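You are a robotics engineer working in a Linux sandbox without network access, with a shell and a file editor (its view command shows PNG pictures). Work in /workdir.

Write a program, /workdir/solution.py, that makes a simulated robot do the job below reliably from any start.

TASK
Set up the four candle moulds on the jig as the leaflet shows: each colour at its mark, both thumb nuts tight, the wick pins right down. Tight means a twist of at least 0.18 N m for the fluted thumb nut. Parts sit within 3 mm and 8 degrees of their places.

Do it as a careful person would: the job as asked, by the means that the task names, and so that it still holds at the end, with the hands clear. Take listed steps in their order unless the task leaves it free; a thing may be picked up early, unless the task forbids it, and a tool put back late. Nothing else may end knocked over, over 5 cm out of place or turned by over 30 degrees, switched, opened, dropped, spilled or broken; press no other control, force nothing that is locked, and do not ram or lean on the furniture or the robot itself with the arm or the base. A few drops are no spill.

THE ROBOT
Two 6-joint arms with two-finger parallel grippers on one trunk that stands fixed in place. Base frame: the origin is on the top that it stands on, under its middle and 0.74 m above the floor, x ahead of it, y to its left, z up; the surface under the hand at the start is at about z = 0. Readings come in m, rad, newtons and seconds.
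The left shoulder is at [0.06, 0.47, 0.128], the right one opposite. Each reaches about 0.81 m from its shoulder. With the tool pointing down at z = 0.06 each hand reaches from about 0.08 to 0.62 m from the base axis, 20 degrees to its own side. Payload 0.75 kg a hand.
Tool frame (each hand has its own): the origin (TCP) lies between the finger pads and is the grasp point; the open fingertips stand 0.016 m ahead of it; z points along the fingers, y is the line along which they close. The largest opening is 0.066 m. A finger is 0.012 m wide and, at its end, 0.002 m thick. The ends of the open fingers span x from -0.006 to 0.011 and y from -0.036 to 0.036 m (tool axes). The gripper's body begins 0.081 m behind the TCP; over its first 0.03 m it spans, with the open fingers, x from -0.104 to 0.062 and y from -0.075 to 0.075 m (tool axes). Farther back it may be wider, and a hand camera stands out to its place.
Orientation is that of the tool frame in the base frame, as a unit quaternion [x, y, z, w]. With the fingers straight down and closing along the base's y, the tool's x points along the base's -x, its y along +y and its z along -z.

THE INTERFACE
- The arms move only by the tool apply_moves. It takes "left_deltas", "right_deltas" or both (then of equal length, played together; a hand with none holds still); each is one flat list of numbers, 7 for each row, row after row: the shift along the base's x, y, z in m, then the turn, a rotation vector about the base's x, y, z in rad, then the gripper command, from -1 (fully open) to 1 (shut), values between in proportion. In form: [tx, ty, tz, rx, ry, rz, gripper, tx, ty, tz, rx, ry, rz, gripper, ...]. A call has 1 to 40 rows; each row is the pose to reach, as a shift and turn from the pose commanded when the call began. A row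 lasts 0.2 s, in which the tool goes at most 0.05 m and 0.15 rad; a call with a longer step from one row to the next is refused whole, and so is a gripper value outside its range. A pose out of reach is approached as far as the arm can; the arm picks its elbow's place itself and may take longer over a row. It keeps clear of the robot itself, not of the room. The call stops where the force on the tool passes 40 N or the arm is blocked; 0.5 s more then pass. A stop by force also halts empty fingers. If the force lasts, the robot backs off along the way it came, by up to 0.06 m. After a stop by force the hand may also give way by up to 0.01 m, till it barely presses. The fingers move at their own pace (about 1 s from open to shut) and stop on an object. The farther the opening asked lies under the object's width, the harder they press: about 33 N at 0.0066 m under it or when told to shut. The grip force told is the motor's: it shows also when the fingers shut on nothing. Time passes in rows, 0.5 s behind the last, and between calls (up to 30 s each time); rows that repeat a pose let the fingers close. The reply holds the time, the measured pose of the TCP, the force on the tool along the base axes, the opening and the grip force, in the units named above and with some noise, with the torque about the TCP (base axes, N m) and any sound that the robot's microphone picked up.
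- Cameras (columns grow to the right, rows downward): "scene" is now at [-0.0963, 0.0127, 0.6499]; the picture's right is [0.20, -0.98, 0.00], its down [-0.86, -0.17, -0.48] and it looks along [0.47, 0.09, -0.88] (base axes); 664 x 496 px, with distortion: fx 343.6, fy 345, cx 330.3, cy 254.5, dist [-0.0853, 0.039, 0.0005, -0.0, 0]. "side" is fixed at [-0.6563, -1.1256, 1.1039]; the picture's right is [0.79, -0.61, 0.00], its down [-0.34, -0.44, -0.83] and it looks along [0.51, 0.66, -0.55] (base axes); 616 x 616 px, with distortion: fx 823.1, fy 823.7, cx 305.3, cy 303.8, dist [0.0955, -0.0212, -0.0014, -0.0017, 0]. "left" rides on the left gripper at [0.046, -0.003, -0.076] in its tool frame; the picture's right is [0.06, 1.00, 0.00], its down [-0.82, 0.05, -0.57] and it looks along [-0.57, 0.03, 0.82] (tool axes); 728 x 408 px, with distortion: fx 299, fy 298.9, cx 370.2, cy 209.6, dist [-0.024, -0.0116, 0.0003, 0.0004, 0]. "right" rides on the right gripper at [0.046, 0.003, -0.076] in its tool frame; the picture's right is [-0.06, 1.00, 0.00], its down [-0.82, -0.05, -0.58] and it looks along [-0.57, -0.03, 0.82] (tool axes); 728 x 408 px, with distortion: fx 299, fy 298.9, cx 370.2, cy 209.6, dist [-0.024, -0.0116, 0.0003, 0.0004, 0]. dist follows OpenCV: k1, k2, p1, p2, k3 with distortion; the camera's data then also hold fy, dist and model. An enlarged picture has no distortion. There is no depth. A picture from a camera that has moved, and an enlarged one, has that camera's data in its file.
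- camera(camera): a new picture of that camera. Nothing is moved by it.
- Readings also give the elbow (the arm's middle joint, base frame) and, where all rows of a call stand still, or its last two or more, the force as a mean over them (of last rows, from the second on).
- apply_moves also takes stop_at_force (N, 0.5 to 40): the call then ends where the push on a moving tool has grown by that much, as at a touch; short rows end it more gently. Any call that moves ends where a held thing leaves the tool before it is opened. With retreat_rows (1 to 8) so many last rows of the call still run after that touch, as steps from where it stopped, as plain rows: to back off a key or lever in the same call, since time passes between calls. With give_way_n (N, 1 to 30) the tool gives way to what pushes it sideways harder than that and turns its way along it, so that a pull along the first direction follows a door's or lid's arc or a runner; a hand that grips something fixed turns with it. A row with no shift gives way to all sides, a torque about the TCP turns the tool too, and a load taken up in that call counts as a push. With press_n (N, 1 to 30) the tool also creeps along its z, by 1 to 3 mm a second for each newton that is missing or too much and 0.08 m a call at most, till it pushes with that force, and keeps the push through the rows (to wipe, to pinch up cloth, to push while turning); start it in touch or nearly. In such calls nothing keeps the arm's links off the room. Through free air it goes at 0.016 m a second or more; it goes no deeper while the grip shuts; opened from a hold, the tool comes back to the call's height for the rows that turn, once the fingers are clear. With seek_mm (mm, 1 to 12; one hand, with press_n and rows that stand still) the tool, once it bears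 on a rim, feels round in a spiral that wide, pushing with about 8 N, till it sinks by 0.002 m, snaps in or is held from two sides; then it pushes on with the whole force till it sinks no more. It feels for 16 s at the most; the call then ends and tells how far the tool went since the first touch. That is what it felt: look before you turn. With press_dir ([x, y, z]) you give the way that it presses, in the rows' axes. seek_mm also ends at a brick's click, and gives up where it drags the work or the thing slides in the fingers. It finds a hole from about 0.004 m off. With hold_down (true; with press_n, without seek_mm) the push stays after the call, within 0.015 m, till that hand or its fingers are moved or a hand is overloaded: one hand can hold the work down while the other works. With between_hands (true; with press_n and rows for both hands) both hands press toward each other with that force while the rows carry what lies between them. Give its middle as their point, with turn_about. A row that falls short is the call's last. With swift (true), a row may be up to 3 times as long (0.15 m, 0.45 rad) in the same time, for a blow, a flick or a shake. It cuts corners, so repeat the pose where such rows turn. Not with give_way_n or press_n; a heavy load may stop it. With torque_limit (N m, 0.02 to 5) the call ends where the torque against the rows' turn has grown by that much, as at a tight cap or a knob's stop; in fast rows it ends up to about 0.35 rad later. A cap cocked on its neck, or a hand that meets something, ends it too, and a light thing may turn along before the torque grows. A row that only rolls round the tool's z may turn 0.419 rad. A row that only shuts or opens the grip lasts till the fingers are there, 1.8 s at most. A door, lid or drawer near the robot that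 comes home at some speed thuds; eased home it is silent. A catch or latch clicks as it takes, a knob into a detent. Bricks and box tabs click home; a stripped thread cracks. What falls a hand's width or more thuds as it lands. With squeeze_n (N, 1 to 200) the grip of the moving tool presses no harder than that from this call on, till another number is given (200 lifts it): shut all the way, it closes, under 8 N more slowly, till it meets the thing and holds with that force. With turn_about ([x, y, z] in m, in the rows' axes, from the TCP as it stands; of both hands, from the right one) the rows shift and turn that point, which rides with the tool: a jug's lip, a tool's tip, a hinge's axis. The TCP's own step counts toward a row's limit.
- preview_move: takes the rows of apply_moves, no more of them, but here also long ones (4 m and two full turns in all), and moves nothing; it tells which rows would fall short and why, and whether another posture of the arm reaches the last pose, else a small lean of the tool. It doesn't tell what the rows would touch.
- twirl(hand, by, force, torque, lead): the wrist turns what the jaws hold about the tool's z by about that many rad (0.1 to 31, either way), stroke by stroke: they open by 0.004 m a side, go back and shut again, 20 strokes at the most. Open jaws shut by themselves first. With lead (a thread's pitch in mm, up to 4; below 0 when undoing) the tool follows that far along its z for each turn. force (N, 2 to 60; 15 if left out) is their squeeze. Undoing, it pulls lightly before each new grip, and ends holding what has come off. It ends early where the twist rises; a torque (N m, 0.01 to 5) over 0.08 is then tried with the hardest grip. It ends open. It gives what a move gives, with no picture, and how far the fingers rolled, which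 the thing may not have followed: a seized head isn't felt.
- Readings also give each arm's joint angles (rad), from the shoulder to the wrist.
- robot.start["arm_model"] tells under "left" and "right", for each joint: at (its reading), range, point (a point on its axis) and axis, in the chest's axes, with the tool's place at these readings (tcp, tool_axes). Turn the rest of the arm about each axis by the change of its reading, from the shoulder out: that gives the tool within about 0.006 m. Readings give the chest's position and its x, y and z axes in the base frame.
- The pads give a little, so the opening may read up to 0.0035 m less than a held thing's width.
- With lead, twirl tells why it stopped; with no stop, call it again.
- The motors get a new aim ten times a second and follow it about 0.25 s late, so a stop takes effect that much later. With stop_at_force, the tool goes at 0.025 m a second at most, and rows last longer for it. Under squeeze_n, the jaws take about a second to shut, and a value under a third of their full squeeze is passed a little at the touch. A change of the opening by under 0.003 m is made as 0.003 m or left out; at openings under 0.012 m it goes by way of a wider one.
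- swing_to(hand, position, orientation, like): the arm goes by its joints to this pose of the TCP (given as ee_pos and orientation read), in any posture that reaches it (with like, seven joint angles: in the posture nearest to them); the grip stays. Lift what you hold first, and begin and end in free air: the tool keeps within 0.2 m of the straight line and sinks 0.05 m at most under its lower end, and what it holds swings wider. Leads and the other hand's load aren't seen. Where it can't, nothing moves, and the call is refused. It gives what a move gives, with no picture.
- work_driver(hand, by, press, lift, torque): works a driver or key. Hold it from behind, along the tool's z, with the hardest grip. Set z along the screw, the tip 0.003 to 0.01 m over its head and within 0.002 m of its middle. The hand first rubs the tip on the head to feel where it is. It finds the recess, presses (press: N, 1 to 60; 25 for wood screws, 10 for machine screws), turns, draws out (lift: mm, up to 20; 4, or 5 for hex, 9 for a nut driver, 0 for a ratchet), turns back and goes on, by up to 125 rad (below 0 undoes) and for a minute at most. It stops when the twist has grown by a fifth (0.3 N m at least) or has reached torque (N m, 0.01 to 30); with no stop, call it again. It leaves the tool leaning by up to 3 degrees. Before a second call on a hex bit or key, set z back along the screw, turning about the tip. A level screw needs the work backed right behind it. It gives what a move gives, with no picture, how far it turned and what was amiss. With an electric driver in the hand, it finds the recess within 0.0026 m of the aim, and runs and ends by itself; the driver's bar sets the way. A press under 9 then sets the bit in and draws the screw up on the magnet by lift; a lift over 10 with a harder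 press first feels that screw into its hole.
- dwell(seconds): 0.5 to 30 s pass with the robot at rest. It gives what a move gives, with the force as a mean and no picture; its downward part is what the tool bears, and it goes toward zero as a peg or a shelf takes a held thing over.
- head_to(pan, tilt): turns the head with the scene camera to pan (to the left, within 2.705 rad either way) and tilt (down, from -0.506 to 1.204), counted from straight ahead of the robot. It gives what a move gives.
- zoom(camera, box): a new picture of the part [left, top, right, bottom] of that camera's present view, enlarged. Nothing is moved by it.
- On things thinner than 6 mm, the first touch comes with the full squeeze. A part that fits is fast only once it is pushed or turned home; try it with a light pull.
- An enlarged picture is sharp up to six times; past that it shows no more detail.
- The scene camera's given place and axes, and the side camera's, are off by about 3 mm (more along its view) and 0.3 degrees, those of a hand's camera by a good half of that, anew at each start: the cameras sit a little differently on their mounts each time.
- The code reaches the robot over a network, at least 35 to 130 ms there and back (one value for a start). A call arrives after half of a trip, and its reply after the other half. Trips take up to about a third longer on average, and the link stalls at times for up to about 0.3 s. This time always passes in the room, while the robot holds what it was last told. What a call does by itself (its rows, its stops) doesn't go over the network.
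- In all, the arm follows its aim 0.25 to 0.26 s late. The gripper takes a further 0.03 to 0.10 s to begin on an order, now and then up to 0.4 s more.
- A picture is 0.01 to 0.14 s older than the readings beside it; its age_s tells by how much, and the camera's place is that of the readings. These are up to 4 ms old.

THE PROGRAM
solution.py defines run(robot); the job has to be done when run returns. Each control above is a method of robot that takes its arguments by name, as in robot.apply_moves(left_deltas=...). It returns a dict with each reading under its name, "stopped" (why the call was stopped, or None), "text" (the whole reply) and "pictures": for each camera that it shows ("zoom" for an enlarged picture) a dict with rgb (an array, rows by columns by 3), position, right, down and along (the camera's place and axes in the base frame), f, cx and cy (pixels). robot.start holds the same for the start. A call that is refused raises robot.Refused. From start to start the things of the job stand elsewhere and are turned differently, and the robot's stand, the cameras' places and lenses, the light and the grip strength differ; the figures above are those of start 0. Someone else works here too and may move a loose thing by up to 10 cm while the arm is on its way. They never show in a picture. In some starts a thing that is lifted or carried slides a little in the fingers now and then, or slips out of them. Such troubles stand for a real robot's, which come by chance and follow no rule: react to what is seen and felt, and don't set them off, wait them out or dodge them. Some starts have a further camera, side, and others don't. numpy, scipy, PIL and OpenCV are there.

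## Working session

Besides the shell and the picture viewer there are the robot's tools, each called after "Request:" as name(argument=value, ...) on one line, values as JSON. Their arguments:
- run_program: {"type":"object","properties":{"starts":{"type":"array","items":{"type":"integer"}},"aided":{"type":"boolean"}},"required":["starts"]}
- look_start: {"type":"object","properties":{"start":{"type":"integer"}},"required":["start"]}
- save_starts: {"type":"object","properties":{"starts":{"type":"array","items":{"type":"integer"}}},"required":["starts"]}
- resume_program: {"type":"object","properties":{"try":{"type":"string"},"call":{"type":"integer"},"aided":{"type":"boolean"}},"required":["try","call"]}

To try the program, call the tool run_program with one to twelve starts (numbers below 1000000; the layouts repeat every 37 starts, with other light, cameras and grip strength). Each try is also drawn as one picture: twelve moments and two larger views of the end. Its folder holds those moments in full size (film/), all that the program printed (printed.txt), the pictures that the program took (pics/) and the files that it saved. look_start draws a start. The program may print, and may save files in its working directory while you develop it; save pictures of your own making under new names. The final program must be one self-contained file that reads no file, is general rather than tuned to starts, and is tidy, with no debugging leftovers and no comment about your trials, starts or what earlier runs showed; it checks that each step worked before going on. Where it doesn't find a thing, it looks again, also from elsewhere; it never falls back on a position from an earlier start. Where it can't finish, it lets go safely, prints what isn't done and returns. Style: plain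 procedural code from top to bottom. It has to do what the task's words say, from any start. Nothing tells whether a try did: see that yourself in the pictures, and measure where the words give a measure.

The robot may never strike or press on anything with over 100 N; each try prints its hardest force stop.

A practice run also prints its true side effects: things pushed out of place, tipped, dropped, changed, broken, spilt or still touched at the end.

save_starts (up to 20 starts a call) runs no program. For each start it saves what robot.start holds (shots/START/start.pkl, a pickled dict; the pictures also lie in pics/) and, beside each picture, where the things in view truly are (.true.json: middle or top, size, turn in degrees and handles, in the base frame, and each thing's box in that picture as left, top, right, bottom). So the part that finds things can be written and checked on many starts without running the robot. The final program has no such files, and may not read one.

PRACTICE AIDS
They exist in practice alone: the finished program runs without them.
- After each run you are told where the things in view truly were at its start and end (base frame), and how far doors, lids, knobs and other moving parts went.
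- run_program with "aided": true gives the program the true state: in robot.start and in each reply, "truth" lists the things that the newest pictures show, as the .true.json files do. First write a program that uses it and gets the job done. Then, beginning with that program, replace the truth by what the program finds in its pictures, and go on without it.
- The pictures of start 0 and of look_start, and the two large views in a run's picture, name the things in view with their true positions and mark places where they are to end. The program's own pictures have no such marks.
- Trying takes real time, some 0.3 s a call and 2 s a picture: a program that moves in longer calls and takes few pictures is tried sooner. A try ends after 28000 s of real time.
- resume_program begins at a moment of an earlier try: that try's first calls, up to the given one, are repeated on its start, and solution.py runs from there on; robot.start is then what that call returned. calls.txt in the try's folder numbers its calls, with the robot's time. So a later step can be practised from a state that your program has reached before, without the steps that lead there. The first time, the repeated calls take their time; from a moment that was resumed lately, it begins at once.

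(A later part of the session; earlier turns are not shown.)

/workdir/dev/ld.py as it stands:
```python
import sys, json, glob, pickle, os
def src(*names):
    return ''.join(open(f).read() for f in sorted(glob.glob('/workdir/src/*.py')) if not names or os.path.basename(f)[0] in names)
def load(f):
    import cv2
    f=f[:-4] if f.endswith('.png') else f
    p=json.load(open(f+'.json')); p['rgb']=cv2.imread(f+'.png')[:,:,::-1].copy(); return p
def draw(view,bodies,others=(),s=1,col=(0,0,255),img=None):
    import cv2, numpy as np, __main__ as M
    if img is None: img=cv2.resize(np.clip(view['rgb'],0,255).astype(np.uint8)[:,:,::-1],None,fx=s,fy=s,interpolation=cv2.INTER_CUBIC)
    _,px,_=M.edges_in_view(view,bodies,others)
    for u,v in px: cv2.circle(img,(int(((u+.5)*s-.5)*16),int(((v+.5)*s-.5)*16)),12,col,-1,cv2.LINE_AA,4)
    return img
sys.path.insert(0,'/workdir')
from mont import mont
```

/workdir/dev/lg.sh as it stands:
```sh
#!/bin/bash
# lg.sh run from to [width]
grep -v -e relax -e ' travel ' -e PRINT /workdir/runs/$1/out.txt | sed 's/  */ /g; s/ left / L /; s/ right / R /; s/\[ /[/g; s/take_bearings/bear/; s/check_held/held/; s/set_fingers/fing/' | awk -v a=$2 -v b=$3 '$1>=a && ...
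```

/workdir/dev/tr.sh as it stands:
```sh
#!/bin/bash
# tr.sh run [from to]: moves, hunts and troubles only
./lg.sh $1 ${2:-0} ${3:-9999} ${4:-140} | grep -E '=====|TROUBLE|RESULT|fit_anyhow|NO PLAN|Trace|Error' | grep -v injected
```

```bash
cd /workdir/dev; for s in 3 10 18 19; do echo "-- $s"; bash tr.sh 020_start$s 760 1432 150; done; bash lg.sh 020_start3 1005 1026 170 | grep -v -e fit_held; bash lg.sh 020_start10 935 956 170 | grep -v -e fit_held -e bear;  FULL=1 python3 v1.py 020_start1 1231 020_start3 1013 020_start10 948 952 2>&1 | tail -1
```

```text
-- 3
775 1023 ===== pin -> pink pin R 8.43 tilt 24.0 cant 0.0 head -120.3 29.6 at [381.4 -301.7 4.5 ] to [244.0 78.9 22. ]
804 1070 ===== pin -> teal pin R 3.67 tilt -8.0 cant 0.0 head 44.6 29.6 at [381.2 -341.7 4.5 ] to [243.8 -11.0 22. ]
832 1106 ===== pin -> yellow pin R 2.63 tilt -0.0 cant 0.0 head 59.6 29.6 at [381.0 -381.7 4.5 ] to [243.6 -87.0 22. ]
913 1194 ===== pin -> purple pin R 2.57 tilt -0.0 cant 0.0 head -0.3 29.6 at [380.8 -421.7 4.5 ] to [243.4 -177.0 22. ]
978 1269 fit_anyhow pin 0.78 point [327.8 -208.1 14. ] [291.4 -178.0 17.5] lean 98.6 low 0.6
978 1269 ===== pin -> yellow pin R 5.01 tilt -0.0 cant 0.0 head 89.9 29.6 at [243.4 -177.0 22. ] to [243.6 -87.0 22. ]
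1010 1321 ===== pin -> purple pin R 26.56 tilt 42.6 cant -0.7 head 138.0 29.6 at [251.9 -141.8 25.1] to [243.4 -177.0 22. ]
1025 1340 TROUBLE Trouble('the fingers have not closed on the pin')
1056 1367 fit_anyhow pin 0.76 point [328.7 -207.2 17. ] [291.3 -178.0 17.2] lean 98.2 low 0.7
1056 1367 ===== pin -> purple pin R 37.35 tilt 42.2 cant -0.1 head 137.5 29.6 at [251.8 -141.7 24.3] to [243.4 -177.0 22. ]
1071 1400 TROUBLE Trouble('the fingers have not closed on the pin')
1103 1428 fit_anyhow pin 0.77 point [327.8 -208.1 14. ] [291.2 -177.8 17.1] lean 98.7 low 0.1
1103 1428 ===== pin -> table R 29.03 tilt -10.7 cant 0.5 head -42.5 29.6 at [251.7 -141.6 25.2] to [153.3 -6.6 9.2 ]
1147 1514 fit_anyhow pin 0.86 point [80.9 -72.7 8. ] [109.6 -39.8 5.7] lean 85.5 low -0.5
1147 1514 ===== pin -> purple pin R 13.97 tilt 37.5 cant -0.1 head 47.2 29.6 at [146.3 -0.2 2.1] to [243.4 -177.0 22. ]
-- 10
821 1069 ===== pin -> pink pin L 15.74 tilt -48.0 cant 0.0 head 105.4 29.6 at [426.9 -46.5 4.5 ] to [290.2 332.0 22. ]
849 1112 ===== pin -> teal pin L 15.60 tilt -48.0 cant 0.0 head 135.4 29.6 at [427.2 -86.5 4.5 ] to [290.2 242.0 22. ]
882 1175 ===== pin -> yellow pin R 18.05 tilt -48.0 cant 0.0 head 150.4 29.6 at [427.5 -126.5 4.5 ] to [290.2 166.0 22. ]
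954 1270 TROUBLE Trouble('the pin cannot be put down as it sits in the fingers')
1002 1324 fit_anyhow pin 0.87 point [146.9 6.1 11. ] [147.0 49.8 7.1] lean 84.9 low 0.7
1002 1324 ===== pin -> yellow pin R 15.97 tilt 28.9 cant -0.2 head 89.9 29.6 at [147.1 103.8 1.5] to [290.2 166.0 22. ]
1069 1449 TROUBLE Trouble('the pin cannot be put down as it sits in the fingers')
1115 1496 fit_anyhow pin 0.92 point [166. -86.4 8. ] [195.9 -55.9 5.9] lean 85.0 low -0.3
1115 1496 ===== pin -> yellow pin R 16.13 tilt 37.0 cant -0.3 head 45.4 29.6 at [234.0 -17.6 1.5] to [290.2 166.0 22. ]
1144 1551 ===== pin -> purple pin R 9.89 tilt 24.0 cant 0.0 head 30.4 29.6 at [427.8 -166.5 4.5 ] to [290.1 76.0 22. ]
-- 18
793 1098 ===== pin -> teal pin R 16.35 tilt 16.0 cant 0.0 head 59.9 29.6 at [375.2 -247.5 4.5 ] to [237.7 42.8 22. ]
820 1146 ===== pin -> pink pin L 5.36 tilt 8.0 cant 0.0 head -89.8 29.6 at [237.7 42.8 22. ] to [237.8 132.8 22. ]
844 1192 TROUBLE Trouble('the L arm was stopped: stopped in row 11 (left hand): the held thing left the tool; the commanded pose is now the measured o
883 1233 fit_anyhow pin 0.48 point [233.6 -65.2 113. ] [247.9 -91.0 98.2] lean 70.2 low 78.4
892 1272 fit_anyhow pin 0.65 point [226.5 -122.3 104. ] [245.5 -91.6 102.3] lean 106.5 low 78.7
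892 1272 ===== pin -> pink pin R 42.01 tilt 58.5 cant 0.2 head 81.0 29.6 at [253.3 -40.2 117.7] to [237.8 132.8 22. ]
896 1298 TROUBLE Trouble('the pin is not where it was')
929 1333 fit_anyhow pin 0.86 point [253.9 652.8 8. ] [249.4 695.0 5.7] lean 85.6 low -0.6
929 1333 ===== pin -> pink pin L 15.51 tilt 29.6 cant -0.2 head 93.8 29.6 at [245.9 748.9 2.2] to [237.8 132.8 22. ]
958 1400 ===== pin -> teal pin R 5.95 tilt 16.0 cant 0.0 head 44.9 29.6 at [375.0 -367.5 4.5 ] to [237.7 42.8 22. ]
987 1437 ===== pin -> yellow pin R 3.07 tilt 8.0 cant 0.0 head 59.9 29.6 at [375.1 -287.5 4.5 ] to [237.5 -33.2 22. ]
1018 1472 ===== pin -> purple pin R 2.49 tilt -0.0 cant 0.0 head 14.9 29.6 at [375.1 -327.5 4.5 ] to [237.4 -123.2 22. ]
-- 19
816 1064 ===== pin -> teal pin R 17.96 tilt 24.0 cant 0.0 head 29.7 29.6 at [419.1 -372.7 4.5 ] to [283.8 38.0 22. ]
843 1110 ===== pin -> pink pin L 6.20 tilt -8.0 cant 0.0 head 89.4 29.6 at [283.8 38.0 22. ] to [284.3 128.0 22. ]
873 1164 ===== pin -> teal pin R 6.72 tilt 24.0 cant 0.0 head 29.7 29.6 at [419.3 -332.7 4.5 ] to [283.8 38.0 22. ]
902 1202 ===== pin -> yellow pin R 3.46 tilt -8.0 cant 0.0 head 59.7 29.6 at [419.4 -292.7 4.5 ] to [283.3 -37.9 22. ]
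927 1236 TROUBLE Trouble('the pin has slipped out of the fingers')
962 1266 fit_anyhow pin 0.89 point [281.4 -33.6 131. ] [278.0 -31.0 88.0] lean 3.2 low 33.6
962 1266 ===== pin -> yellow pin R 3.97 tilt 9.3 cant 2.9 head 59.9 29.6 at [276.2 -28.5 33.9] to [283.3 -37.9 22. ]
988 1312 ===== pin -> purple pin R 2.60 tilt -0.0 cant 0.0 head 29.7 29.6 at [419.6 -252.7 4.5 ] to [282.8 -127.9 22. ]
1005 1318 glide R moved [-0.12 0.4 -80.3] off [0.4 0.6 4.8 0.2 0.2 0.0] F [0.9, 2.4, 17.9] w 16.5
1006 1318 held R 1.00/1 change [1.9 -0.3 -1.2 0.0 1.1 -0.0] foot [10.2 0.3 107.2] axis [-4.9 -0.2 -57.0]
1006 1318 bear R 0.70 [-0.0 -0.2 -0.1 -0.1 -0.0 -0.0]
1006 1318 look_ahead yellow pin held off [0.44 -1.5 -0.2 -1.1 0.0 -0. ]
1006 1318 push_home True
1008 1320 fing R 29.70 w 29.4 N 0.0 moved [0.8 -0.3 0.0 0.1 0.0 0.0]
1010 1321 bear R 0.81 [-0.0 -0.0 0.4 0.0 0.0 0.0]
1010 1321 measure R pin 0.84/1 arm [-0.0 0.0 -0.0 0. 0. -0. ] part [243.7 -86.8 22.0] -0.1 0.3
1010 1321 sits True
1010 1321 ===== pin -> purple pin R 26.56 tilt 42.6 cant -0.7 head 138.0 29.6 at [251.9 -141.8 25.1] to [243.4 -177.0 22. ]
1013 1328 measure R pin 0.72/1 arm [0.2 0.5 -0.3 0.0 0.0 0.0] part [252.2 -140.6 24.8] 48.1 99.0
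1014 1330 glide R moved [-16.64 15.7 -24.9] off [0.6 -0.9 0.6 -0.1 -0.4 0.1] F [2.7, 0.1, 4.7] w 29.4
1015 1330 measure R pin 0.83/1 arm [-0.0 0.2 -0.3 -0.0 -0.0 -0.0] part [252.2 -141.7 24.8] 48.4 99.1
1016 1331 glide R moved [-5.04 7.1 -11.4 ] off [5.3 -2.6 4.0 -0.2 -0.5 -1.1] F [7.2, -4.5, 19.4] w 29.4
1017 1332 glide R moved [-0.02 -2.3 2.2] off [0.3 -0.2 -0.9 0.1 -0.0 -0.1] F [-11.8, -3.3, 2.2] w 29.4
1018 1333 glide R moved [1.49 1.5 -1.9 ] off [6.7 -3.4 4.4 0.0 -0.8 -1.0] F [12.2, -4.1, 17.9] w 29.4
1019 1334 glide R moved [-2.11 -1.0 1.1] off [-0.3 0.2 -1.7 -0.2 0.1 -0.1] F [-9.2, -4.4, 2.4] w 29.4
1020 1335 glide R moved [0.97 2.3 -0.9] off [5.6 -2.1 4.6 0. -0.5 -0.9] F [10.1, -4.9, 19.2] w 29.4
1021 1336 glide R moved [-1.84 -2.9 1.2] off [-1.2 -0.3 -1.4 -0.0 0.0 -0.1] F [-6.4, -1.2, -3.0] w 29.4
1022 1336 glide R moved [0.79 2.8 -0.9 ] off [4.5 -2.2 4.9 0.1 -0.4 -0.8] F [7.5, -6.3, 20.1] w 29.4
1024 1339 fing R 33.40 w 33.5 N 0.0 moved [0.0 0.2 0.2 0.0 -0.0 -0.0]
1025 1340 glide R moved [26.39 -26.2 39.1] off [-0.0 -0.0 -0.8 0.0 -0.0 0.0] F [-1.8, 0.9, -7.6] w 33.5
1025 1340 TROUBLE Trouble('the fingers have not closed on the pin')
935 1247 glide R moved [-0.18 0.7 -3.9] off [0.5 -0.0 2.7 0.0 0.1 -0.3] F [5.1, 10.2, 5.6] w 16.8
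938 1247 held R 0.92/27 change [-10.5 1.4 -14.2 -0.5 -10.6 -0.7 ] foot [-80.9 -0.5 58.7] axis [48.9 0.4 -29.7]
938 1247 look_ahead yellow pin held off [2.69 -17.2 102.4 -10.6 -0.7 0. ]
939 1250 glide R moved [-0.2 -1.22 -10.1 ] off [0.5 -0.6 12.1 1.0 -0.6 -0.0] F [7.5, 15.4, 4.7] w 16.6
939 1250 enter False
940 1252 glide R moved [-1.12 -0.3 12.3] off [0.0 -0.3 -2.5 -0.2 -0.1 -0.0] F [-4.7, -8.4, -5.5] w 16.6
944 1254 held R 0.82/27 change [-6.7 0.8 -12.5 -0.2 -7.8 -0.4] foot [-87.7 0.3 46.1] axis [52.5 -0.0 -22.7]
944 1254 look_ahead yellow pin held off [1.04 -14.8 181.3 -8.2 -0.3 0. ]
945 1258 bring_over 16.37 tool [289.9 157.9 121.7] tilt -58.6 head -89.0 q [1.0 0.5 1.2 1.0 0.5 1.8]
947 1258 held R 0.83/14 change [-2.3 0.0 -0.2 -0.0 -2.0 -0.0] foot [-90.0 0.3 45.9] axis [53.3 -0.1 -20.9]
947 1258 look_ahead yellow pin held off [1.3 -1.66 103.4 -2.1 -0.3 0. ]
948 1260 glide R moved [0.1 -3.33 -9.3] off [1.4 -0.6 -3.6 -0.3 -0.1 -0.3] F [8.2, 13.9, -0.7] w 16.6
950 1260 held R 0.84/14 change [-0.0 -0.0 0.9 0. 0.2 0.0] foot [-90.1 0.3 46.8] axis [53.2 -0.0 -21.2 ]
950 1260 look_ahead yellow pin held off [0.9 -0.75 94.0 0.0 -0.1 -0. ]
951 1262 glide R moved [-0.56 0.2 -15.6] off [0.6 0.0 -1.5 -0. -0.1 -0.2] F [0.1, 1.7, 3.6] w 16.6
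951 1262 enter True
952 1266 glide R moved [0.67 1.3 -66.9] off [0.6 0.7 17.4 1.4 -0.1 -0.3 ] F [-1.8, -4.9, 13.3] w 16.6
953 1266 held R 0.93/1 change [0.5 -1.6 0.7 0.3 0.7 0.8 ] foot [-89.5 -1.3 47.6] axis [52.9 0.7 -21.8]
953 1266 look_ahead yellow pin held off [-0.13 3.4 12.1 1.9 0.4 -0. ]
953 1266 push_home False
954 1270 glide R moved [-0.12 -0.5 92.5] off [0.5 -0.4 -2.6 0.1 0.0 -0.1] F [-0.2, 0.9, -6.0] w 16.5
954 1270 bring_over raised Trouble('the pin cannot be put down as it sits in the fingers')
954 1270 TROUBLE Trouble('the pin cannot be put down as it sits in the fingers')
956 1270 held R 0.82/14 change [-0.8 1.1 -0.9 -0.2 -1.0 -0.5] foot [-90.4 -0.1 46.7] axis [53.3 0.1 -20.8]
KeyError: 948
```

```bash
cd /workdir/dev; bash lg.sh 020_start10 882 935 150 | grep -v -e fit_held -e 'bear R'; echo; bash lg.sh 020_start10 1015 1069 150 | grep -v -e fit_held -e 'bear R'
```

```text
882 1175 bear L 0.79 [0.0 0.2 0.6 0.0 -0.0 -0.0]
882 1175 measure L pin 0.84/1 arm [-0.0 0.0 -0.0 0. -0. -0. ] part [289.7 242.2 22.0] 0.3 1.3
882 1175 sits True
882 1175 ===== pin -> yellow pin R 18.05 tilt -48.0 cant 0.0 head 150.4 29.6 at [427.5 -126.5 4.5 ] to [290.2 166.0 22. ]
887 1193 measure R pin 0.95/1 arm [-0.2 -0.4 0.8 -0.3 0.0 0.0] part [428.3 -127.7 4.4] 60.3 0.0
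888 1195 glide R moved [23.5 -12.72 -24.7] off [-0.7 0.6 -1.0 0.0 0.2 0.1] F [0.7, 2.0, 3.9] w 29.5
889 1195 measure R pin 0.99/1 arm [0.0 -0.3 0.2 -0.2 0.0 0.0] part [428.2 -127.8 4.3] 60.3 0.1
890 1196 glide R moved [13.77 -7.5 -13.3] off [-0.1 0.6 -0.2 0.2 0.1 -0.1] F [0.5, 2.8, 4.4] w 29.5
892 1198 fing R 0.00 w 16.8 N 18.4 moved [-0.2 -0.0 -0.3 0.0 0.0 -0.0]
895 1199 held R 0.87/14 change [-2.6 0.3 -4.6 -0.0 -2.1 -0.0] foot [-74.0 0.3 74.7] axis [43.7 -0.1 -37.0]
901 1213 held R 0.83/14 change [-0.5 0.0 -0.9 -0.0 -0.6 -0.0] foot [-74.6 0.4 73.8] axis [44.1 -0.1 -36.5 ]
901 1213 look_ahead yellow pin held off [1.74 -1.2 157.1 0.6 -0.8 0. ]
902 1215 bring_over 11.54 tool [290.0 156.7 126.8] tilt -49.7 head -90.1 q [1.0 0.6 0.8 0.5 0.8 2.4]
904 1215 held R 0.83/14 change [1.5 -0.1 0.4 0.0 0.9 0.0] foot [-73.1 0.2 74.3] axis [43.5 -0.0 -37.2]
904 1215 look_ahead yellow pin held off [-0.85 1.3 103.2 0.6 0.2 -0. ]
905 1217 glide R moved [1.54 -1.2 -5.4] off [1.2 -0.9 -0.2 -0.0 -0.1 -0.1] F [4.1, 7.5, 2.1] w 16.8
907 1217 held R 0.82/14 change [4.6 -1. 4.7 0.3 3.8 0.3] foot [-68.5 -0.7 79.1 ] axis [40.9 0.4 -40.0]
907 1217 look_ahead yellow pin held off [0.82 5.7 98.1 3.7 0.3 -0. ]
908 1220 glide R moved [-0.7 1.99 -6.7] off [0.6 0.9 10.5 1.0 -0.5 -0.2] F [-7.7, -16.3, 0.0] w 16.8
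908 1220 enter False
909 1221 glide R moved [-0.26 -0.9 14.1] off [0.4 -0.0 -2.2 -0.3 -0.0 -0.1] F [-10.3, -19.6, -7.9] w 16.8
910 1222 glide R moved [-0.29 -0.4 -9.0] off [0.1 -0.4 -2.3 -0.2 0.2 -0.2] F [11.6, 22.7, 5.4] w 16.8
912 1222 held R 0.93/14 change [1.0 0.0 -0.3 0.0 0.6 0.1] foot [-67.5 -0.7 78.7] axis [40.4 0.6 -40.5]
912 1222 look_ahead yellow pin held off [-0.51 -0.6 96.6 0.4 0.3 0. ]
913 1225 glide R moved [-0.06 3.7 -6.4] off [0.0 2.2 10.1 1.6 -0.2 -0.0] F [7.1, 11.9, 15.6] w 16.8
913 1225 enter False
914 1226 glide R moved [0.47 -2.9 14.4 ] off [0.5 -0.7 -2.4 -0.3 -0.1 -0.0] F [-9.5, -18.6, -7.0] w 16.8
915 1227 glide R moved [0.66 0.5 -7.2] off [0.3 -0.1 -0.6 -0.4 -0.1 0.0] F [11.5, 22.9, 7.0] w 16.8
917 1227 held R 0.91/14 change [1.7 -0.5 -0.4 0.2 0.8 0.2] foot [-65.7 -1.2 78.2] axis [39.8 0.9 -41.1]
917 1227 look_ahead yellow pin held off [0.83 0.2 98.7 0.4 0.1 -0. ]
918 1230 glide R moved [-0.63 0.2 -5.8] off [-0.3 -0.3 12.8 1.3 -0.4 -0.0] F [10.5, 18.7, 8.9] w 16.8
918 1230 enter False
919 1231 glide R moved [0.69 -0.2 12.4] off [1.1 -0.5 -1.6 -0.1 -0.1 -0.2] F [-10.6, -21.3, -7.2] w 16.8
920 1232 glide R moved [-2.02 0.8 -9.5] off [-0.0 0.2 -2.2 -0.3 -0.1 0.1] F [12.0, 23.4, 5.9] w 16.8
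922 1232 held R 0.88/14 change [-1.1 -0.2 -1.3 0.0 -0.9 0.1] foot [-66.8 -1.4 76.9] axis [40.5 1.0 -40.4]
922 1232 look_ahead yellow pin held off [-0.91 -1.9 95.8 -1.2 0.0 -0. ]
923 1235 glide R moved [-0.9 0.04 -3.4 ] off [-0.8 0.2 12.6 1.0 -0.4 0. ] F [9.0, 19.2, 8.3] w 16.8
923 1235 enter False
924 1236 glide R moved [2.07 -0.9 12. ] off [0.4 -0.6 -2.3 -0.3 0.0 -0.2] F [-10.5, -19.8, -7.4] w 16.8
925 1237 glide R moved [-0.37 1.3 -6.2] off [0.0 -0.1 0.3 -0.1 0.0 0.2] F [6.6, 13.2, 2.2] w 16.8
927 1237 held R 0.89/14 change [-1.2 -0.3 -1.2 0.1 -0.9 0.2 ] foot [-68.1 -1.7 75.6] axis [41.2 1.3 -39.7]
927 1237 look_ahead yellow pin held off [-0.42 -1.4 98.3 -1.1 0.2 -0. ]
928 1240 glide R moved [-0.3 0.13 -6. ] off [-0.2 -0.1 12.4 0.9 -0.3 -0.1] F [9.5, 18.5, 8.8] w 16.8
928 1240 enter False
929 1241 glide R moved [1.46 -1.2 11.8] off [1.2 -0.6 -2.7 -0.4 0.0 -0.3] F [-9.2, -18.5, -6.6] w 16.8
930 1242 glide R moved [-0.15 -0.0 -9.0] off [1.0 0.1 -2.7 -0.0 -0.1 -0.2] F [11.3, 23.3, 5.4] w 16.8
932 1242 held R 0.94/14 change [-2.3 -0.1 -2.6 -0.0 -2. 0.0] foot [-70.4 -1.9 72.9] axis [42.5 1.3 -38.3]
932 1242 look_ahead yellow pin held off [1.1 -4.13 95.4 -2.0 -0.0 0. ]
933 1245 glide R moved [-0.76 -0.1 -3.6] off [0.2 0.1 12.0 1.3 -0.3 -0.2] F [8.2, 17.7, 5.7] w 16.8
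933 1245 enter False
934 1246 glide R moved [1.15 0.4 12.6] off [1.3 -0.2 -2.3 -0.0 0.0 -0.3] F [-10.2, -19.5, -7.0] w 16.8
935 1247 glide R moved [-0.18 0.7 -3.9] off [0.5 -0.0 2.7 0.0 0.1 -0.3] F [5.1, 10.2, 5.6] w 16.8

1017 1359 held R 0.82/14 change [0.0 0.0 -1.9 0.0 -0.5 0.0] foot [-81.8 0.2 64.6] axis [48.4 -0.0 -30.6]
1017 1359 look_ahead yellow pin held off [0.54 1.1 179.7 -0.1 0.1 -0. ]
1018 1362 bring_over 14.26 tool [290.1 154.4 126.8] tilt -57.2 head -90.2 q [1.0 0.5 1.0 0.7 0.6 2.2]
1020 1362 held R 0.81/14 change [-0.0 0.0 -0.0 -0.0 -0.0 -0.0] foot [-81.9 0.3 64.6] axis [48.4 -0.1 -30.5]
1020 1362 look_ahead yellow pin held off [0.15 -1.0 106.4 -0.2 -0.2 0. ]
1021 1364 glide R moved [-0.24 0.9 -8.7] off [-0.5 0.2 -0.3 -0.2 0. 0.2] F [1.6, 2.9, 4.5] w 16.5
1023 1364 held R 0.86/14 change [0.3 -0.0 0.1 0.0 0.2 0.0] foot [-81.6 0.2 64.8 ] axis [48.3 -0.0 -30.7]
1023 1364 look_ahead yellow pin held off [-0.37 -0.0 97.8 -0.0 0.0 0. ]
1024 1366 glide R moved [0.19 -0.4 -20. ] off [-0.0 -0.4 -2.1 -0.2 0.1 0.1] F [2.0, 2.8, 5.5] w 16.5
1024 1366 enter True
1025 1370 glide R moved [0.53 0.8 -75.4] off [0.4 0.4 8.4 0.7 -0.5 0.2] F [1.5, -1.5, 10.1] w 16.5
1026 1370 held R 0.76/1 change [-1.0 -0.3 -3.3 0.0 -1.3 0.1] foot [-82.6 -0.0 61.4] axis [49.0 0.0 -29.6]
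1026 1370 look_ahead yellow pin held off [0.21 -1.0 3.8 -0.6 -0.8 0. ]
1026 1370 push_home False
1027 1375 glide R moved [1.65 -0.7 99.0] off [0.3 -0.5 -3.9 -0.4 0.0 -0.1 ] F [-0.8, 0.3, -6.9] w 16.5
1028 1376 glide R moved [-1.33 0.2 -6.0] off [-1.0 -0.3 -1.0 -0.0 -0.1 0.2] F [2.0, 2.9, 4.9] w 16.5
1030 1376 held R 0.83/14 change [-1.3 -0.3 0.1 0.1 -0.9 0.1] foot [-84.0 -0.3 61.6 ] axis [49.5 0.2 -28.8]
1030 1376 look_ahead yellow pin held off [-0.67 -1.6 95.5 -0.9 0.5 -0. ]
1031 1378 glide R moved [-0.7 -0.25 -17.7] off [-0.3 -0.1 -2.0 -0.1 -0.0 0.1] F [9.1, 15.6, 0.9] w 16.5
1031 1378 enter True
1032 1382 glide R moved [0.47 0.5 -74.0] off [0.1 0.4 9.8 0.9 -0.1 0.0] F [0.0, -2.0, 9.2] w 16.5
1033 1382 held R 0.91/1 change [-0.4 -0.0 -1.4 0.0 -0.5 0.0] foot [-84.4 -0.4 60.1] axis [49.8 0.2 -28.3]
1033 1382 look_ahead yellow pin held off [-0. 1.38 4.4 0.3 -0.5 -0. ]
1033 1382 push_home False
1034 1387 glide R moved [1.79 -1.5 99.3] off [0.7 -0.8 -3.2 -0.3 0.0 -0.3] F [-0.5, 0.8, -6.5] w 16.5
1035 1388 glide R moved [-0.29 0.4 -5.4] off [-0.3 -0.4 0.2 0.0 0.0 0.0] F [0.2, 2.3, 4.6] w 16.5
1037 1388 held R 0.80/14 change [0.2 -0.1 -0.0 0.0 0.0 0.1] foot [-84.1 -0.6 60.1] axis [49.7 0.4 -28.4 ]
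1037 1388 look_ahead yellow pin held off [0.77 -1.1 98.8 0.1 0.5 0. ]
1038 1390 glide R moved [-0.87 0.7 -19.6] off [0.1 -0.7 -0.8 0.0 0.1 -0.0] F [1.6, 1.5, 4.2] w 16.5
1038 1390 enter True
1039 1395 glide R moved [-0.83 0.8 -74.3] off [0.1 0.1 10.8 0.9 -0.3 0.1] F [0.3, -5.8, 12.6] w 16.6
1040 1395 held R 0.78/1 change [-0.2 0.5 0.5 -0.2 0.2 -0.3] foot [-84.4 -0.0 60.6] axis [49.6 0.0 -28.6 ]
1040 1395 look_ahead yellow pin held off [0.76 3.2 4.6 1.1 -1.1 -0. ]
1040 1395 push_home False
1041 1399 glide R moved [1.74 -1.5 98.8] off [0.4 -0.3 -3.7 -0.2 0.0 -0.1] F [-0.4, 0.7, -6.8] w 16.5
1042 1400 glide R moved [-1.11 -0.0 -5.6] off [0.1 -0.3 -0.4 0.0 -0.0 0.1] F [3.4, 6.6, 2.1] w 16.5
1044 1400 held R 0.77/14 change [-1.3 -0.1 -1.4 0.0 -1.4 0.1 ] foot [-85.7 -0.2 59.2] axis [50.3 0.1 -27.3]
1044 1400 look_ahead yellow pin held off [-0.15 -3.2 97.6 -1.4 0.3 -0. ]
1045 1403 glide R moved [-1.45 -0.0 -18.6 ] off [-0.2 -0.6 -0.7 -0.0 -0.2 0.2 ] F [1.9, 2.0, 5.3] w 16.5
1045 1403 enter True
1046 1407 glide R moved [1.3 1.34 -73.6] off [0.3 0.6 11.5 1.0 -0.3 -0.0] F [0.1, -1.4, 11.0] w 16.5
1047 1407 held R 0.91/1 change [-0.1 0.9 -0.5 -0.2 -0.1 -0.5 ] foot [-85.8 0.7 58.6] axis [50.4 -0.4 -27.2]
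1047 1407 look_ahead yellow pin held off [1.33 2.6 5.3 0.8 -1.2 -0. ]
1047 1407 push_home False
1048 1412 glide R moved [1.96 -2.4 99.0] off [0.9 -1.4 -2.8 -0.1 -0.0 -0.2] F [0.6, 0.6, -6.7] w 16.5
1049 1413 glide R moved [0.01 1.9 -6.4] off [1. -0.2 -0.2 -0.1 -0.1 -0.1 ] F [1.5, 0.9, 4.7] w 16.5
1051 1413 held R 0.81/14 change [-1.4 -0.8 -2.3 0.2 -1.7 0.4] foot [-87.3 -0.1 56.2] axis [51.2 0.1 -25.7]
1051 1413 look_ahead yellow pin held off [0.9 -3.17 97.5 -1.7 0.7 -0. ]
1052 1415 glide R moved [-1.46 0.0 -17.3] off [0.8 -0.6 0.4 -0.0 0.1 -0.0] F [5.0, 7.0, 2.8] w 16.5
1052 1415 enter True
1053 1420 glide R moved [-0.6 0.58 -73.9] off [0.2 0.7 12.5 1.3 -0.3 0.1 ] F [1.0, -1.6, 11.2] w 16.5
1054 1420 held R 0.87/1 change [0.0 0.4 -0.3 -0.1 0.0 -0.2] foot [-87.3 0.3 55.9] axis [51.1 -0.2 -25.7]
1054 1420 look_ahead yellow pin held off [0.72 3.4 6.8 1.3 -1.0 -0. ]
1054 1420 push_home False
1055 1424 glide R moved [1.87 -1.1 97.6 ] off [0.7 -0.1 -2.8 -0.1 0.1 -0.0] F [-0.5, 0.4, -6.5] w 16.5
1056 1425 glide R moved [0.02 -0.4 -5.5 ] off [0.7 0.2 0.6 0.0 0.1 -0.2] F [4.9, 8.1, 3.2] w 16.5
1058 1425 held R 0.76/14 change [-1.2 -0.8 -1.5 0.2 -1.4 0.4] foot [-88.6 -0.5 54.4] axis [51.8 0.3 -24.5 ]
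1058 1425 look_ahead yellow pin held off [0.47 -2.5 98.7 -1.2 0.9 0. ]
1059 1428 glide R moved [-1.25 -0.8 -20.1] off [0.9 -0.4 -1.2 0.1 0.0 -0.0] F [2.0, 1.8, 4.1] w 16.5
1059 1428 enter True
1060 1432 glide R moved [-0.68 1.9 -71.5 ] off [0.2 0.6 13.2 1.0 -0.4 -0.1] F [-0.5, -3.0, 10.6] w 16.5
1061 1432 held R 0.88/1 change [0.2 0.6 0. -0.1 0.2 -0.3] foot [-88.3 0.1 54.4] axis [51.6 -0.1 -24.7]
1061 1432 look_ahead yellow pin held off [1.25 2.9 7.2 1.2 -1.1 -0. ]
1061 1432 push_home False
1062 1437 glide R moved [2.07 -1.0 96.8] off [1.1 -0.3 -3.2 -0.0 0.2 0.0] F [0.0, 0.5, -6.3] w 16.5
1063 1438 glide R moved [-0.13 0.1 -5.7] off [0.4 -0.8 0.0 -0.0 0.0 0.0] F [2.9, 0.2, 4.3] w 16.5
1065 1438 held R 0.82/18 change [-2.0 -0.3 -2.4 0.0 -2.3 0.1] foot [-90.4 -0.2 51.9] axis [52.6 0.0 -22.6]
1065 1438 look_ahead yellow pin held off [1.14 -3.8 97.4 -2.4 0.5 0. ]
1066 1440 glide R moved [-1.34 -0.3 -18.5] off [0.1 -0.3 -0.6 -0.1 0.0 -0.0] F [1.4, 2.2, 5.1] w 16.5
1066 1440 enter True
1067 1444 glide R moved [0.35 0.2 -71.3] off [1.1 0.5 13.9 1.1 0.3 -0.5 ] F [-1.5, -4.3, 11.0] w 16.5
1068 1444 held R 0.92/1 change [0.5 0.5 0.1 -0.1 0.4 -0.3] foot [-89.8 0.3 52.1 ] axis [52.4 -0.2 -23.1 ]
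1068 1444 look_ahead yellow pin held off [0.36 3.3 8.6 1.7 -0.2 0. ]
1068 1444 push_home False
1069 1449 glide R moved [1.91 -1.2 96.3] off [1.7 -1.0 -2.3 0.0 0.1 -0.4] F [-1.0, 0.6, -7.1] w 16.5
1069 1449 bring_over raised Trouble('the pin cannot be put down as it sits in the fingers')
1069 1449 TROUBLE Trouble('the pin cannot be put down as it sits in the fingers')
```

```bash
cd /workdir/dev; bash lg.sh 020_start3 845 945 150 | grep -v -e fit_held -e 'bear R'
```

```text
847 1128 held R 0.93/16 change [-11.3 -3.2 -3.2 1.6 -7.4 0.1] foot [-10.5 -1.9 105.0] axis [7.5 0.9 -56.8 ]
847 1128 look_ahead yellow pin held off [0.76 12.8 145.4 7.4 -1.5 0. ]
848 1130 bring_over 2.67 tool [243.6 -85.8 130.3] tilt -0.1 head 89.8 q [1.1 0.3 1.1 0.0 1.8 -0.4]
850 1130 held R 0.95/14 change [-5.3 0.6 -2.7 -0.1 -3.7 -0.0] foot [-15.8 -1.3 102.3] axis [11.2 0.7 -56.1]
850 1130 look_ahead yellow pin held off [-2.52 6.1 107.5 3.7 0.4 -0. ]
851 1132 glide R moved [1.92 1.5 -9.6] off [0.1 0.8 -0.0 -0.0 0.2 0.0] F [-6.2, -15.5, -8.8] w 16.7
853 1132 held R 0.89/14 change [1.1 -0.8 -0.2 0.5 0.5 0.1 ] foot [-14.7 -2.1 102.0] axis [10.7 1.3 -56.2]
853 1132 look_ahead yellow pin held off [0.69 -0.4 98.0 -0.5 -0.4 0. ]
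854 1135 glide R moved [-1.45 -1.8 -4.6] off [-1.5 -1.3 13.3 1.6 -0.6 0.0] F [6.0, 15.7, 15.2] w 16.7
854 1135 enter False
855 1136 glide R moved [1.54 1.7 12.2] off [0.0 0.3 -1.4 0.0 0.1 0.1] F [-7.9, -16.1, -8.5] w 16.7
858 1138 held R 0.87/14 change [0.7 -0.2 0.3 0.0 0.5 -0.0] foot [-13.9 -2.3 102.3] axis [10.1 1.4 -56.3]
858 1138 look_ahead yellow pin held off [1.54 -1.2 142.3 -0.5 -0.2 0. ]
859 1140 bring_over 2.98 tool [243.9 -82.3 125.0] tilt -10.7 head 90.1 q [1.1 0.3 1.0 -0.0 1.9 -0.4]
861 1140 held R 0.97/14 change [-2.7 0.6 -1.6 -0.1 -2.0 -0.0] foot [-16.7 -1.7 100.7] axis [12.1 1.2 -55.9]
861 1140 look_ahead yellow pin held off [-0.8 3.68 108.0 2.1 0.3 -0. ]
862 1142 glide R moved [1.17 -0.1 -11.8] off [0.9 -0.2 -1.6 -0.0 0.2 0.0] F [-0.8, -2.8, 1.2] w 16.7
864 1142 held R 0.86/14 change [5.1 -2.9 0.4 1.5 2.9 0.2] foot [-11.5 -4.6 101.1] axis [9.2 2.7 -56.4]
864 1142 look_ahead yellow pin held off [3.34 -5.3 96.8 -3.0 -1.2 -0. ]
865 1144 glide R moved [-0.45 -1.2 -2.8] off [0.7 -1.3 13.5 1.4 -0.8 0.0] F [7.4, 15.8, 14.8] w 16.7
865 1144 enter False
866 1146 glide R moved [-0.7 0.79 13. ] off [0.0 -0.5 -0.4 0.1 -0.1 0.0] F [-6.4, -15.7, -9.7] w 16.7
867 1146 glide R moved [0.74 0.8 -9.0] off [-0.0 0.3 -0.4 0.1 -0.0 0.0] F [0.4, 1.8, 4.0] w 16.7
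869 1146 held R 0.85/14 change [-7.0 2.0 -3.0 -1.0 -4.6 -0.3 ] foot [-18.5 -2.6 98.0] axis [13.8 1.7 -55.5]
869 1146 look_ahead yellow pin held off [-0.94 7.8 99.5 4.7 1.0 0. ]
870 1149 glide R moved [-1.57 0.5 -8.4] off [-1.5 0.1 11.2 1.6 -0.4 -0.0] F [-4.8, -9.1, 8.5] w 17.0
870 1149 enter False
871 1150 glide R moved [-0.48 -0.5 15.6] off [-1.2 -0.3 -0.1 0.1 0.1 0.1] F [-7.8, -16.6, -8.1] w 16.7
872 1151 glide R moved [0.5 -0.14 -7.3 ] off [0.0 -0.5 1.5 0.0 0.0 -0.0] F [8.7, 19.7, 6.9] w 16.7
874 1151 held R 0.83/14 change [2.9 -0.5 -1.1 0.2 2.1 0.0] foot [-15.5 -3.1 96.9] axis [11.7 1.9 -56.0]
874 1151 look_ahead yellow pin held off [-0.41 -2.6 101.4 -2.0 -0.1 0. ]
875 1154 glide R moved [-1.62 -0.9 -8.3] off [-1.3 -0.1 12.9 1.6 -0.7 -0.2] F [7.8, 16.5, 13.4] w 16.7
875 1154 enter False
876 1156 glide R moved [2.05 -0.5 14.0] off [-0.1 -0.6 -0.0 0.0 -0.0 0.0] F [-8.9, -16.4, -8.5] w 16.7
877 1157 glide R moved [0.82 1.8 -8.1] off [0.6 0.3 0.8 0.0 0. -0.3] F [1.3, 3.1, 6.2] w 16.7
879 1157 held R 0.78/14 change [-3.5 0.5 -1.3 -0.3 -2.1 -0.0] foot [-19.0 -2.6 95.5] axis [13.7 1.6 -55.6 ]
879 1157 look_ahead yellow pin held off [0.24 4.5 99.2 2.1 0.2 -0. ]
880 1160 glide R moved [-2.62 2.6 -12.1] off [-1.8 2.8 7.1 1.5 -0.4 0.3] F [5.2, 14.0, 20.5] w 16.7
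880 1160 enter False
881 1161 glide R moved [2.58 -3.3 19.3] off [0.7 0.2 -0.4 -0.0 0.0 0.1] F [-9.7, -16.0, -9.1] w 16.5
882 1162 glide R moved [0.02 -1.2 -3.5] off [0.7 -0.1 4.9 0.6 -0.3 -0.0] F [8.6, 18.9, 9.6] w 16.5
884 1162 held R 0.82/14 change [8.8 -0.8 1.1 0.5 6.4 0.1] foot [-10.2 -3.4 96.6] axis [7.4 2.1 -56.7]
884 1162 look_ahead yellow pin held off [1.65 -8.7 103.8 -5.7 -0.7 0. ]
885 1166 glide R moved [-2.99 -1.4 -7.1] off [-2.6 0.3 15.9 2.3 -0.6 0.3] F [4.8, 14.1, 14.5] w 14.6
885 1166 enter False
886 1167 glide R moved [1.29 0.0 10.0] off [-1.3 -0.4 -1.0 0.2 -0.0 -0.1] F [-7.4, -14.1, -8.5] w 14.6
887 1168 glide R moved [1.51 1.2 -9.0] off [-0.4 0.1 -1.0 0.0 0.1 -0.1] F [0.9, 3.3, 5.5] w 14.6
889 1168 held R 0.86/26 change [35.5 2.1 4.9 -1.1 21.0 0.0] foot [25.2 -1.3 101.6 ] axis [-13.4 1.0 -55.7 ]
889 1168 look_ahead yellow pin held off [-1.87 -34.9 97.0 -21.0 1.1 -0. ]
890 1171 glide R moved [-1.43 -1.6 -2.3] off [-1.8 0.2 7.4 0.8 -0.5 0.0] F [5.5, 12.1, 10.6] w 14.3
890 1171 enter False
891 1172 glide R moved [0.98 -1.2 18.3] off [-0.2 -0.3 -1.2 0.0 0.0 0.0] F [-6.6, -10.3, -6.7] w 14.3
895 1175 held R 0.84/31 change [1.5 1.3 0.3 -0.7 1.1 0.2] foot [26.8 0.0 101.9] axis [-14.4 0.2 -55.4]
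895 1175 look_ahead yellow pin held off [-0.13 -2.1 142.4 -1.2 0.6 -0. ]
896 1177 bring_over 4.82 tool [244.1 -86.2 126.7 ] tilt 13.5 head 89.3 q [1.0 0.0 1.4 0.1 1.3 -0.5]
898 1177 held R 0.84/18 change [-11.3 -0.2 3.1 0.1 -6.3 -0.0] foot [15.4 -0.2 105.0] axis [-8.2 0.3 -56.7 ]
898 1177 look_ahead yellow pin held off [-0.14 10.4 107.0 5.9 -0.1 -0. ]
899 1179 glide R moved [0.12 0.2 -8.3 ] off [0.3 0.4 0.1 -0.0 0.2 0.0] F [-5.0, -10.7, -6.1] w 14.3
901 1179 held R 0.81/14 change [13.6 0.2 -2.6 -0.1 8.4 0.0] foot [29.0 0.0 102.4] axis [-16.4 0.2 -54.8]
901 1179 look_ahead yellow pin held off [-0.98 -14.0 98.4 -8.4 0.3 -0. ]
902 1181 glide R moved [-1.15 -2.6 -11.9] off [-0.7 -0.4 5.5 0.7 -0.3 -0.0] F [6.4, 12.6, 8.6] w 14.0
902 1181 enter False
903 1183 glide R moved [2.09 0.3 20.2] off [0.6 -0.7 -1.1 0. 0.1 -0.2] F [-6.6, -10.2, -8.0] w 14.0
904 1184 glide R moved [0.17 -0.6 -8.3] off [0.1 -0.7 -0.5 -0.2 0.0 -0.4] F [4.3, 6.0, 5.3] w 14.0
906 1184 held R 0.91/18 change [-12.1 -0.2 3.6 0.2 -6.7 -0.0] foot [16.8 -0.2 106.0] axis [-9.9 0.4 -56.4]
906 1184 look_ahead yellow pin held off [1.06 10.6 97.8 6.5 -0.2 -0. ]
907 1187 glide R moved [-0.86 1.5 -14.6] off [-0.8 0.4 2.3 0.5 -0.2 -0.0] F [-5.1, -10.0, -3.3] w 14.0
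907 1187 enter True
908 1191 glide R moved [-0.17 0.4 -81.2] off [-0.3 0.3 7.0 0.3 -0.3 0.3] F [2.4, 2.1, 20.5] w 13.5
909 1191 held R 0.75/1 change [-1.8 -0.2 0.1 -0. -0.6 0.0] foot [15.0 -0.4 106.2] axis [-9.2 0.4 -56.5]
909 1191 look_ahead yellow pin held off [0.63 2.3 0.5 0.9 -0.3 -0. ]
909 1191 push_home True
911 1193 fing R 27.30 w 27.3 N 0.2 moved [0. 0.3 0.4 0.2 -0.0 -0.0]
913 1194 measure R pin 0.68/1 arm [-0.0 -0.0 -0.0 0. 0. -0. ] part [243.4 -87.8 23.0] 0.2 1.3
913 1194 sits True
913 1194 ===== pin -> purple pin R 2.57 tilt -0.0 cant 0.0 head -0.3 29.6 at [380.8 -421.7 4.5 ] to [243.4 -177.0 22. ]
915 1200 measure R pin 0.89/1 arm [-0.0 1.1 -0.4 -0.4 0.0 -0.0] part [381.3 -421.5 3.9 ] -90.4 0.1
916 1202 glide R moved [1.23 0.0 -33.6] off [-0.8 0.5 -0.7 -0.0 0.1 0.1] F [1.7, 0.9, 5.1] w 30.5
917 1202 measure R pin 0.84/1 arm [-0.0 0.0 -0.3 -0.1 -0.0 0. ] part [381.4 -421.3 3.9] -90.5 0.2
918 1203 glide R moved [0.58 -0.1 -20.7] off [-0.4 0.6 -0.1 0.0 0.2 0.4] F [0.6, 0.5, 5.4] w 30.5
920 1206 fing R 0.00 w 16.7 N 19.1 moved [0.2 0.5 -0.1 0.0 -0.1 -0.1]
923 1206 held R 0.88/14 change [1.8 -0.0 -0.8 0.1 0.5 0. ] foot [3.0 -0.0 107.4 ] axis [-0.4 0.1 -57.3 ]
926 1213 held R 0.84/14 change [-12.6 -1.5 -1.5 0.7 -7.4 0.0] foot [-9.5 -1.6 105.9 ] axis [6.9 0.8 -56.8]
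926 1213 look_ahead purple pin held off [2.03 14.3 145.1 7.8 -1.1 -0. ]
927 1215 bring_over 2.57 tool [243.6 -174.9 129.4] tilt 0.4 head 89.8 q [1.0 0.0 1.5 0. 1.7 -0.5]
930 1215 held R 0.88/27 change [12.8 1.5 -0.2 -0.7 6.9 -0.0] foot [3.2 -0.0 105.6] axis [0. 0.1 -57.3 ]
930 1215 look_ahead purple pin held off [-3.94 -12.2 113.2 -6.2 0.6 0. ]
931 1218 glide R moved [2.52 1.6 -14.9] off [-0.2 0.9 -0.7 -0.2 0.0 0.1] F [7.5, 11.5, 4.7] w 16.7
933 1218 held R 0.97/14 change [-6.6 -0.7 0.0 0.3 -3.8 0.0] foot [-3.4 -0.8 105.6] axis [3.8 0.5 -57.1]
933 1218 look_ahead purple pin held off [0.33 7.1 97.3 3.6 -0.3 0. ]
934 1220 glide R moved [0.16 -0.2 -17.3] off [-0.1 0.2 0.0 -0.0 -0.2 0.2] F [0.7, 0.7, 3.9] w 16.7
934 1220 enter True
935 1224 glide R moved [0.35 -0.2 -78.2] off [0.2 0.0 7.7 0.7 -0.4 -0.1] F [-0.5, 0.3, 21.0] w 16.7
936 1224 held R 1.00/1 change [5.1 0.6 -1.8 -0.5 2.6 -0.0] foot [1.7 -0.1 103.8] axis [1.2 0.0 -57.2]
936 1224 look_ahead purple pin held off [0.41 -3.7 3.3 -1.8 0.1 0. ]
936 1224 push_home False
937 1229 glide R moved [0.02 -0.5 102.7] off [0.7 -0.9 -1.0 0.1 -0.2 -0.0] F [0.8, 0.5, -7.3] w 16.7
938 1230 glide R moved [-0.5 0.81 -9.5] off [0.2 -0.1 -1.6 0.1 0. 0.0] F [2.1, 1.3, 6.0] w 16.7
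940 1230 held R 0.88/14 change [0.2 1.1 0.2 -0.5 0.4 -0.0] foot [1.9 0.9 104.0] axis [0.8 -0.5 -57.2]
940 1230 look_ahead purple pin held off [-0.93 -0.2 96.2 -0.3 0.4 0. ]
941 1233 glide R moved [0.13 -1.1 -16.3] off [0.0 -0.7 -0.0 -0.2 0.1 0.1] F [6.9, 11.8, 4.2] w 16.7
941 1233 enter True
942 1237 glide R moved [-0.17 0.4 -78.0] off [-0.1 -0.2 7.8 0.5 -0.3 0.0] F [1.1, -0.6, 26.6] w 16.7
943 1237 held R 1.00/1 change [3.7 0.6 -0.7 -0.4 1.9 -0.0] foot [5.7 1.6 103.3] axis [-1.1 -1.0 -57.2]
943 1237 look_ahead purple pin held off [0.04 -3.1 2.4 -1.3 0.3 -0. ]
943 1237 push_home True
945 1239 fing R 29.70 w 29.7 N 0.0 moved [1.2 -0.3 0.4 0.1 -0.0 -0.2 ]
```

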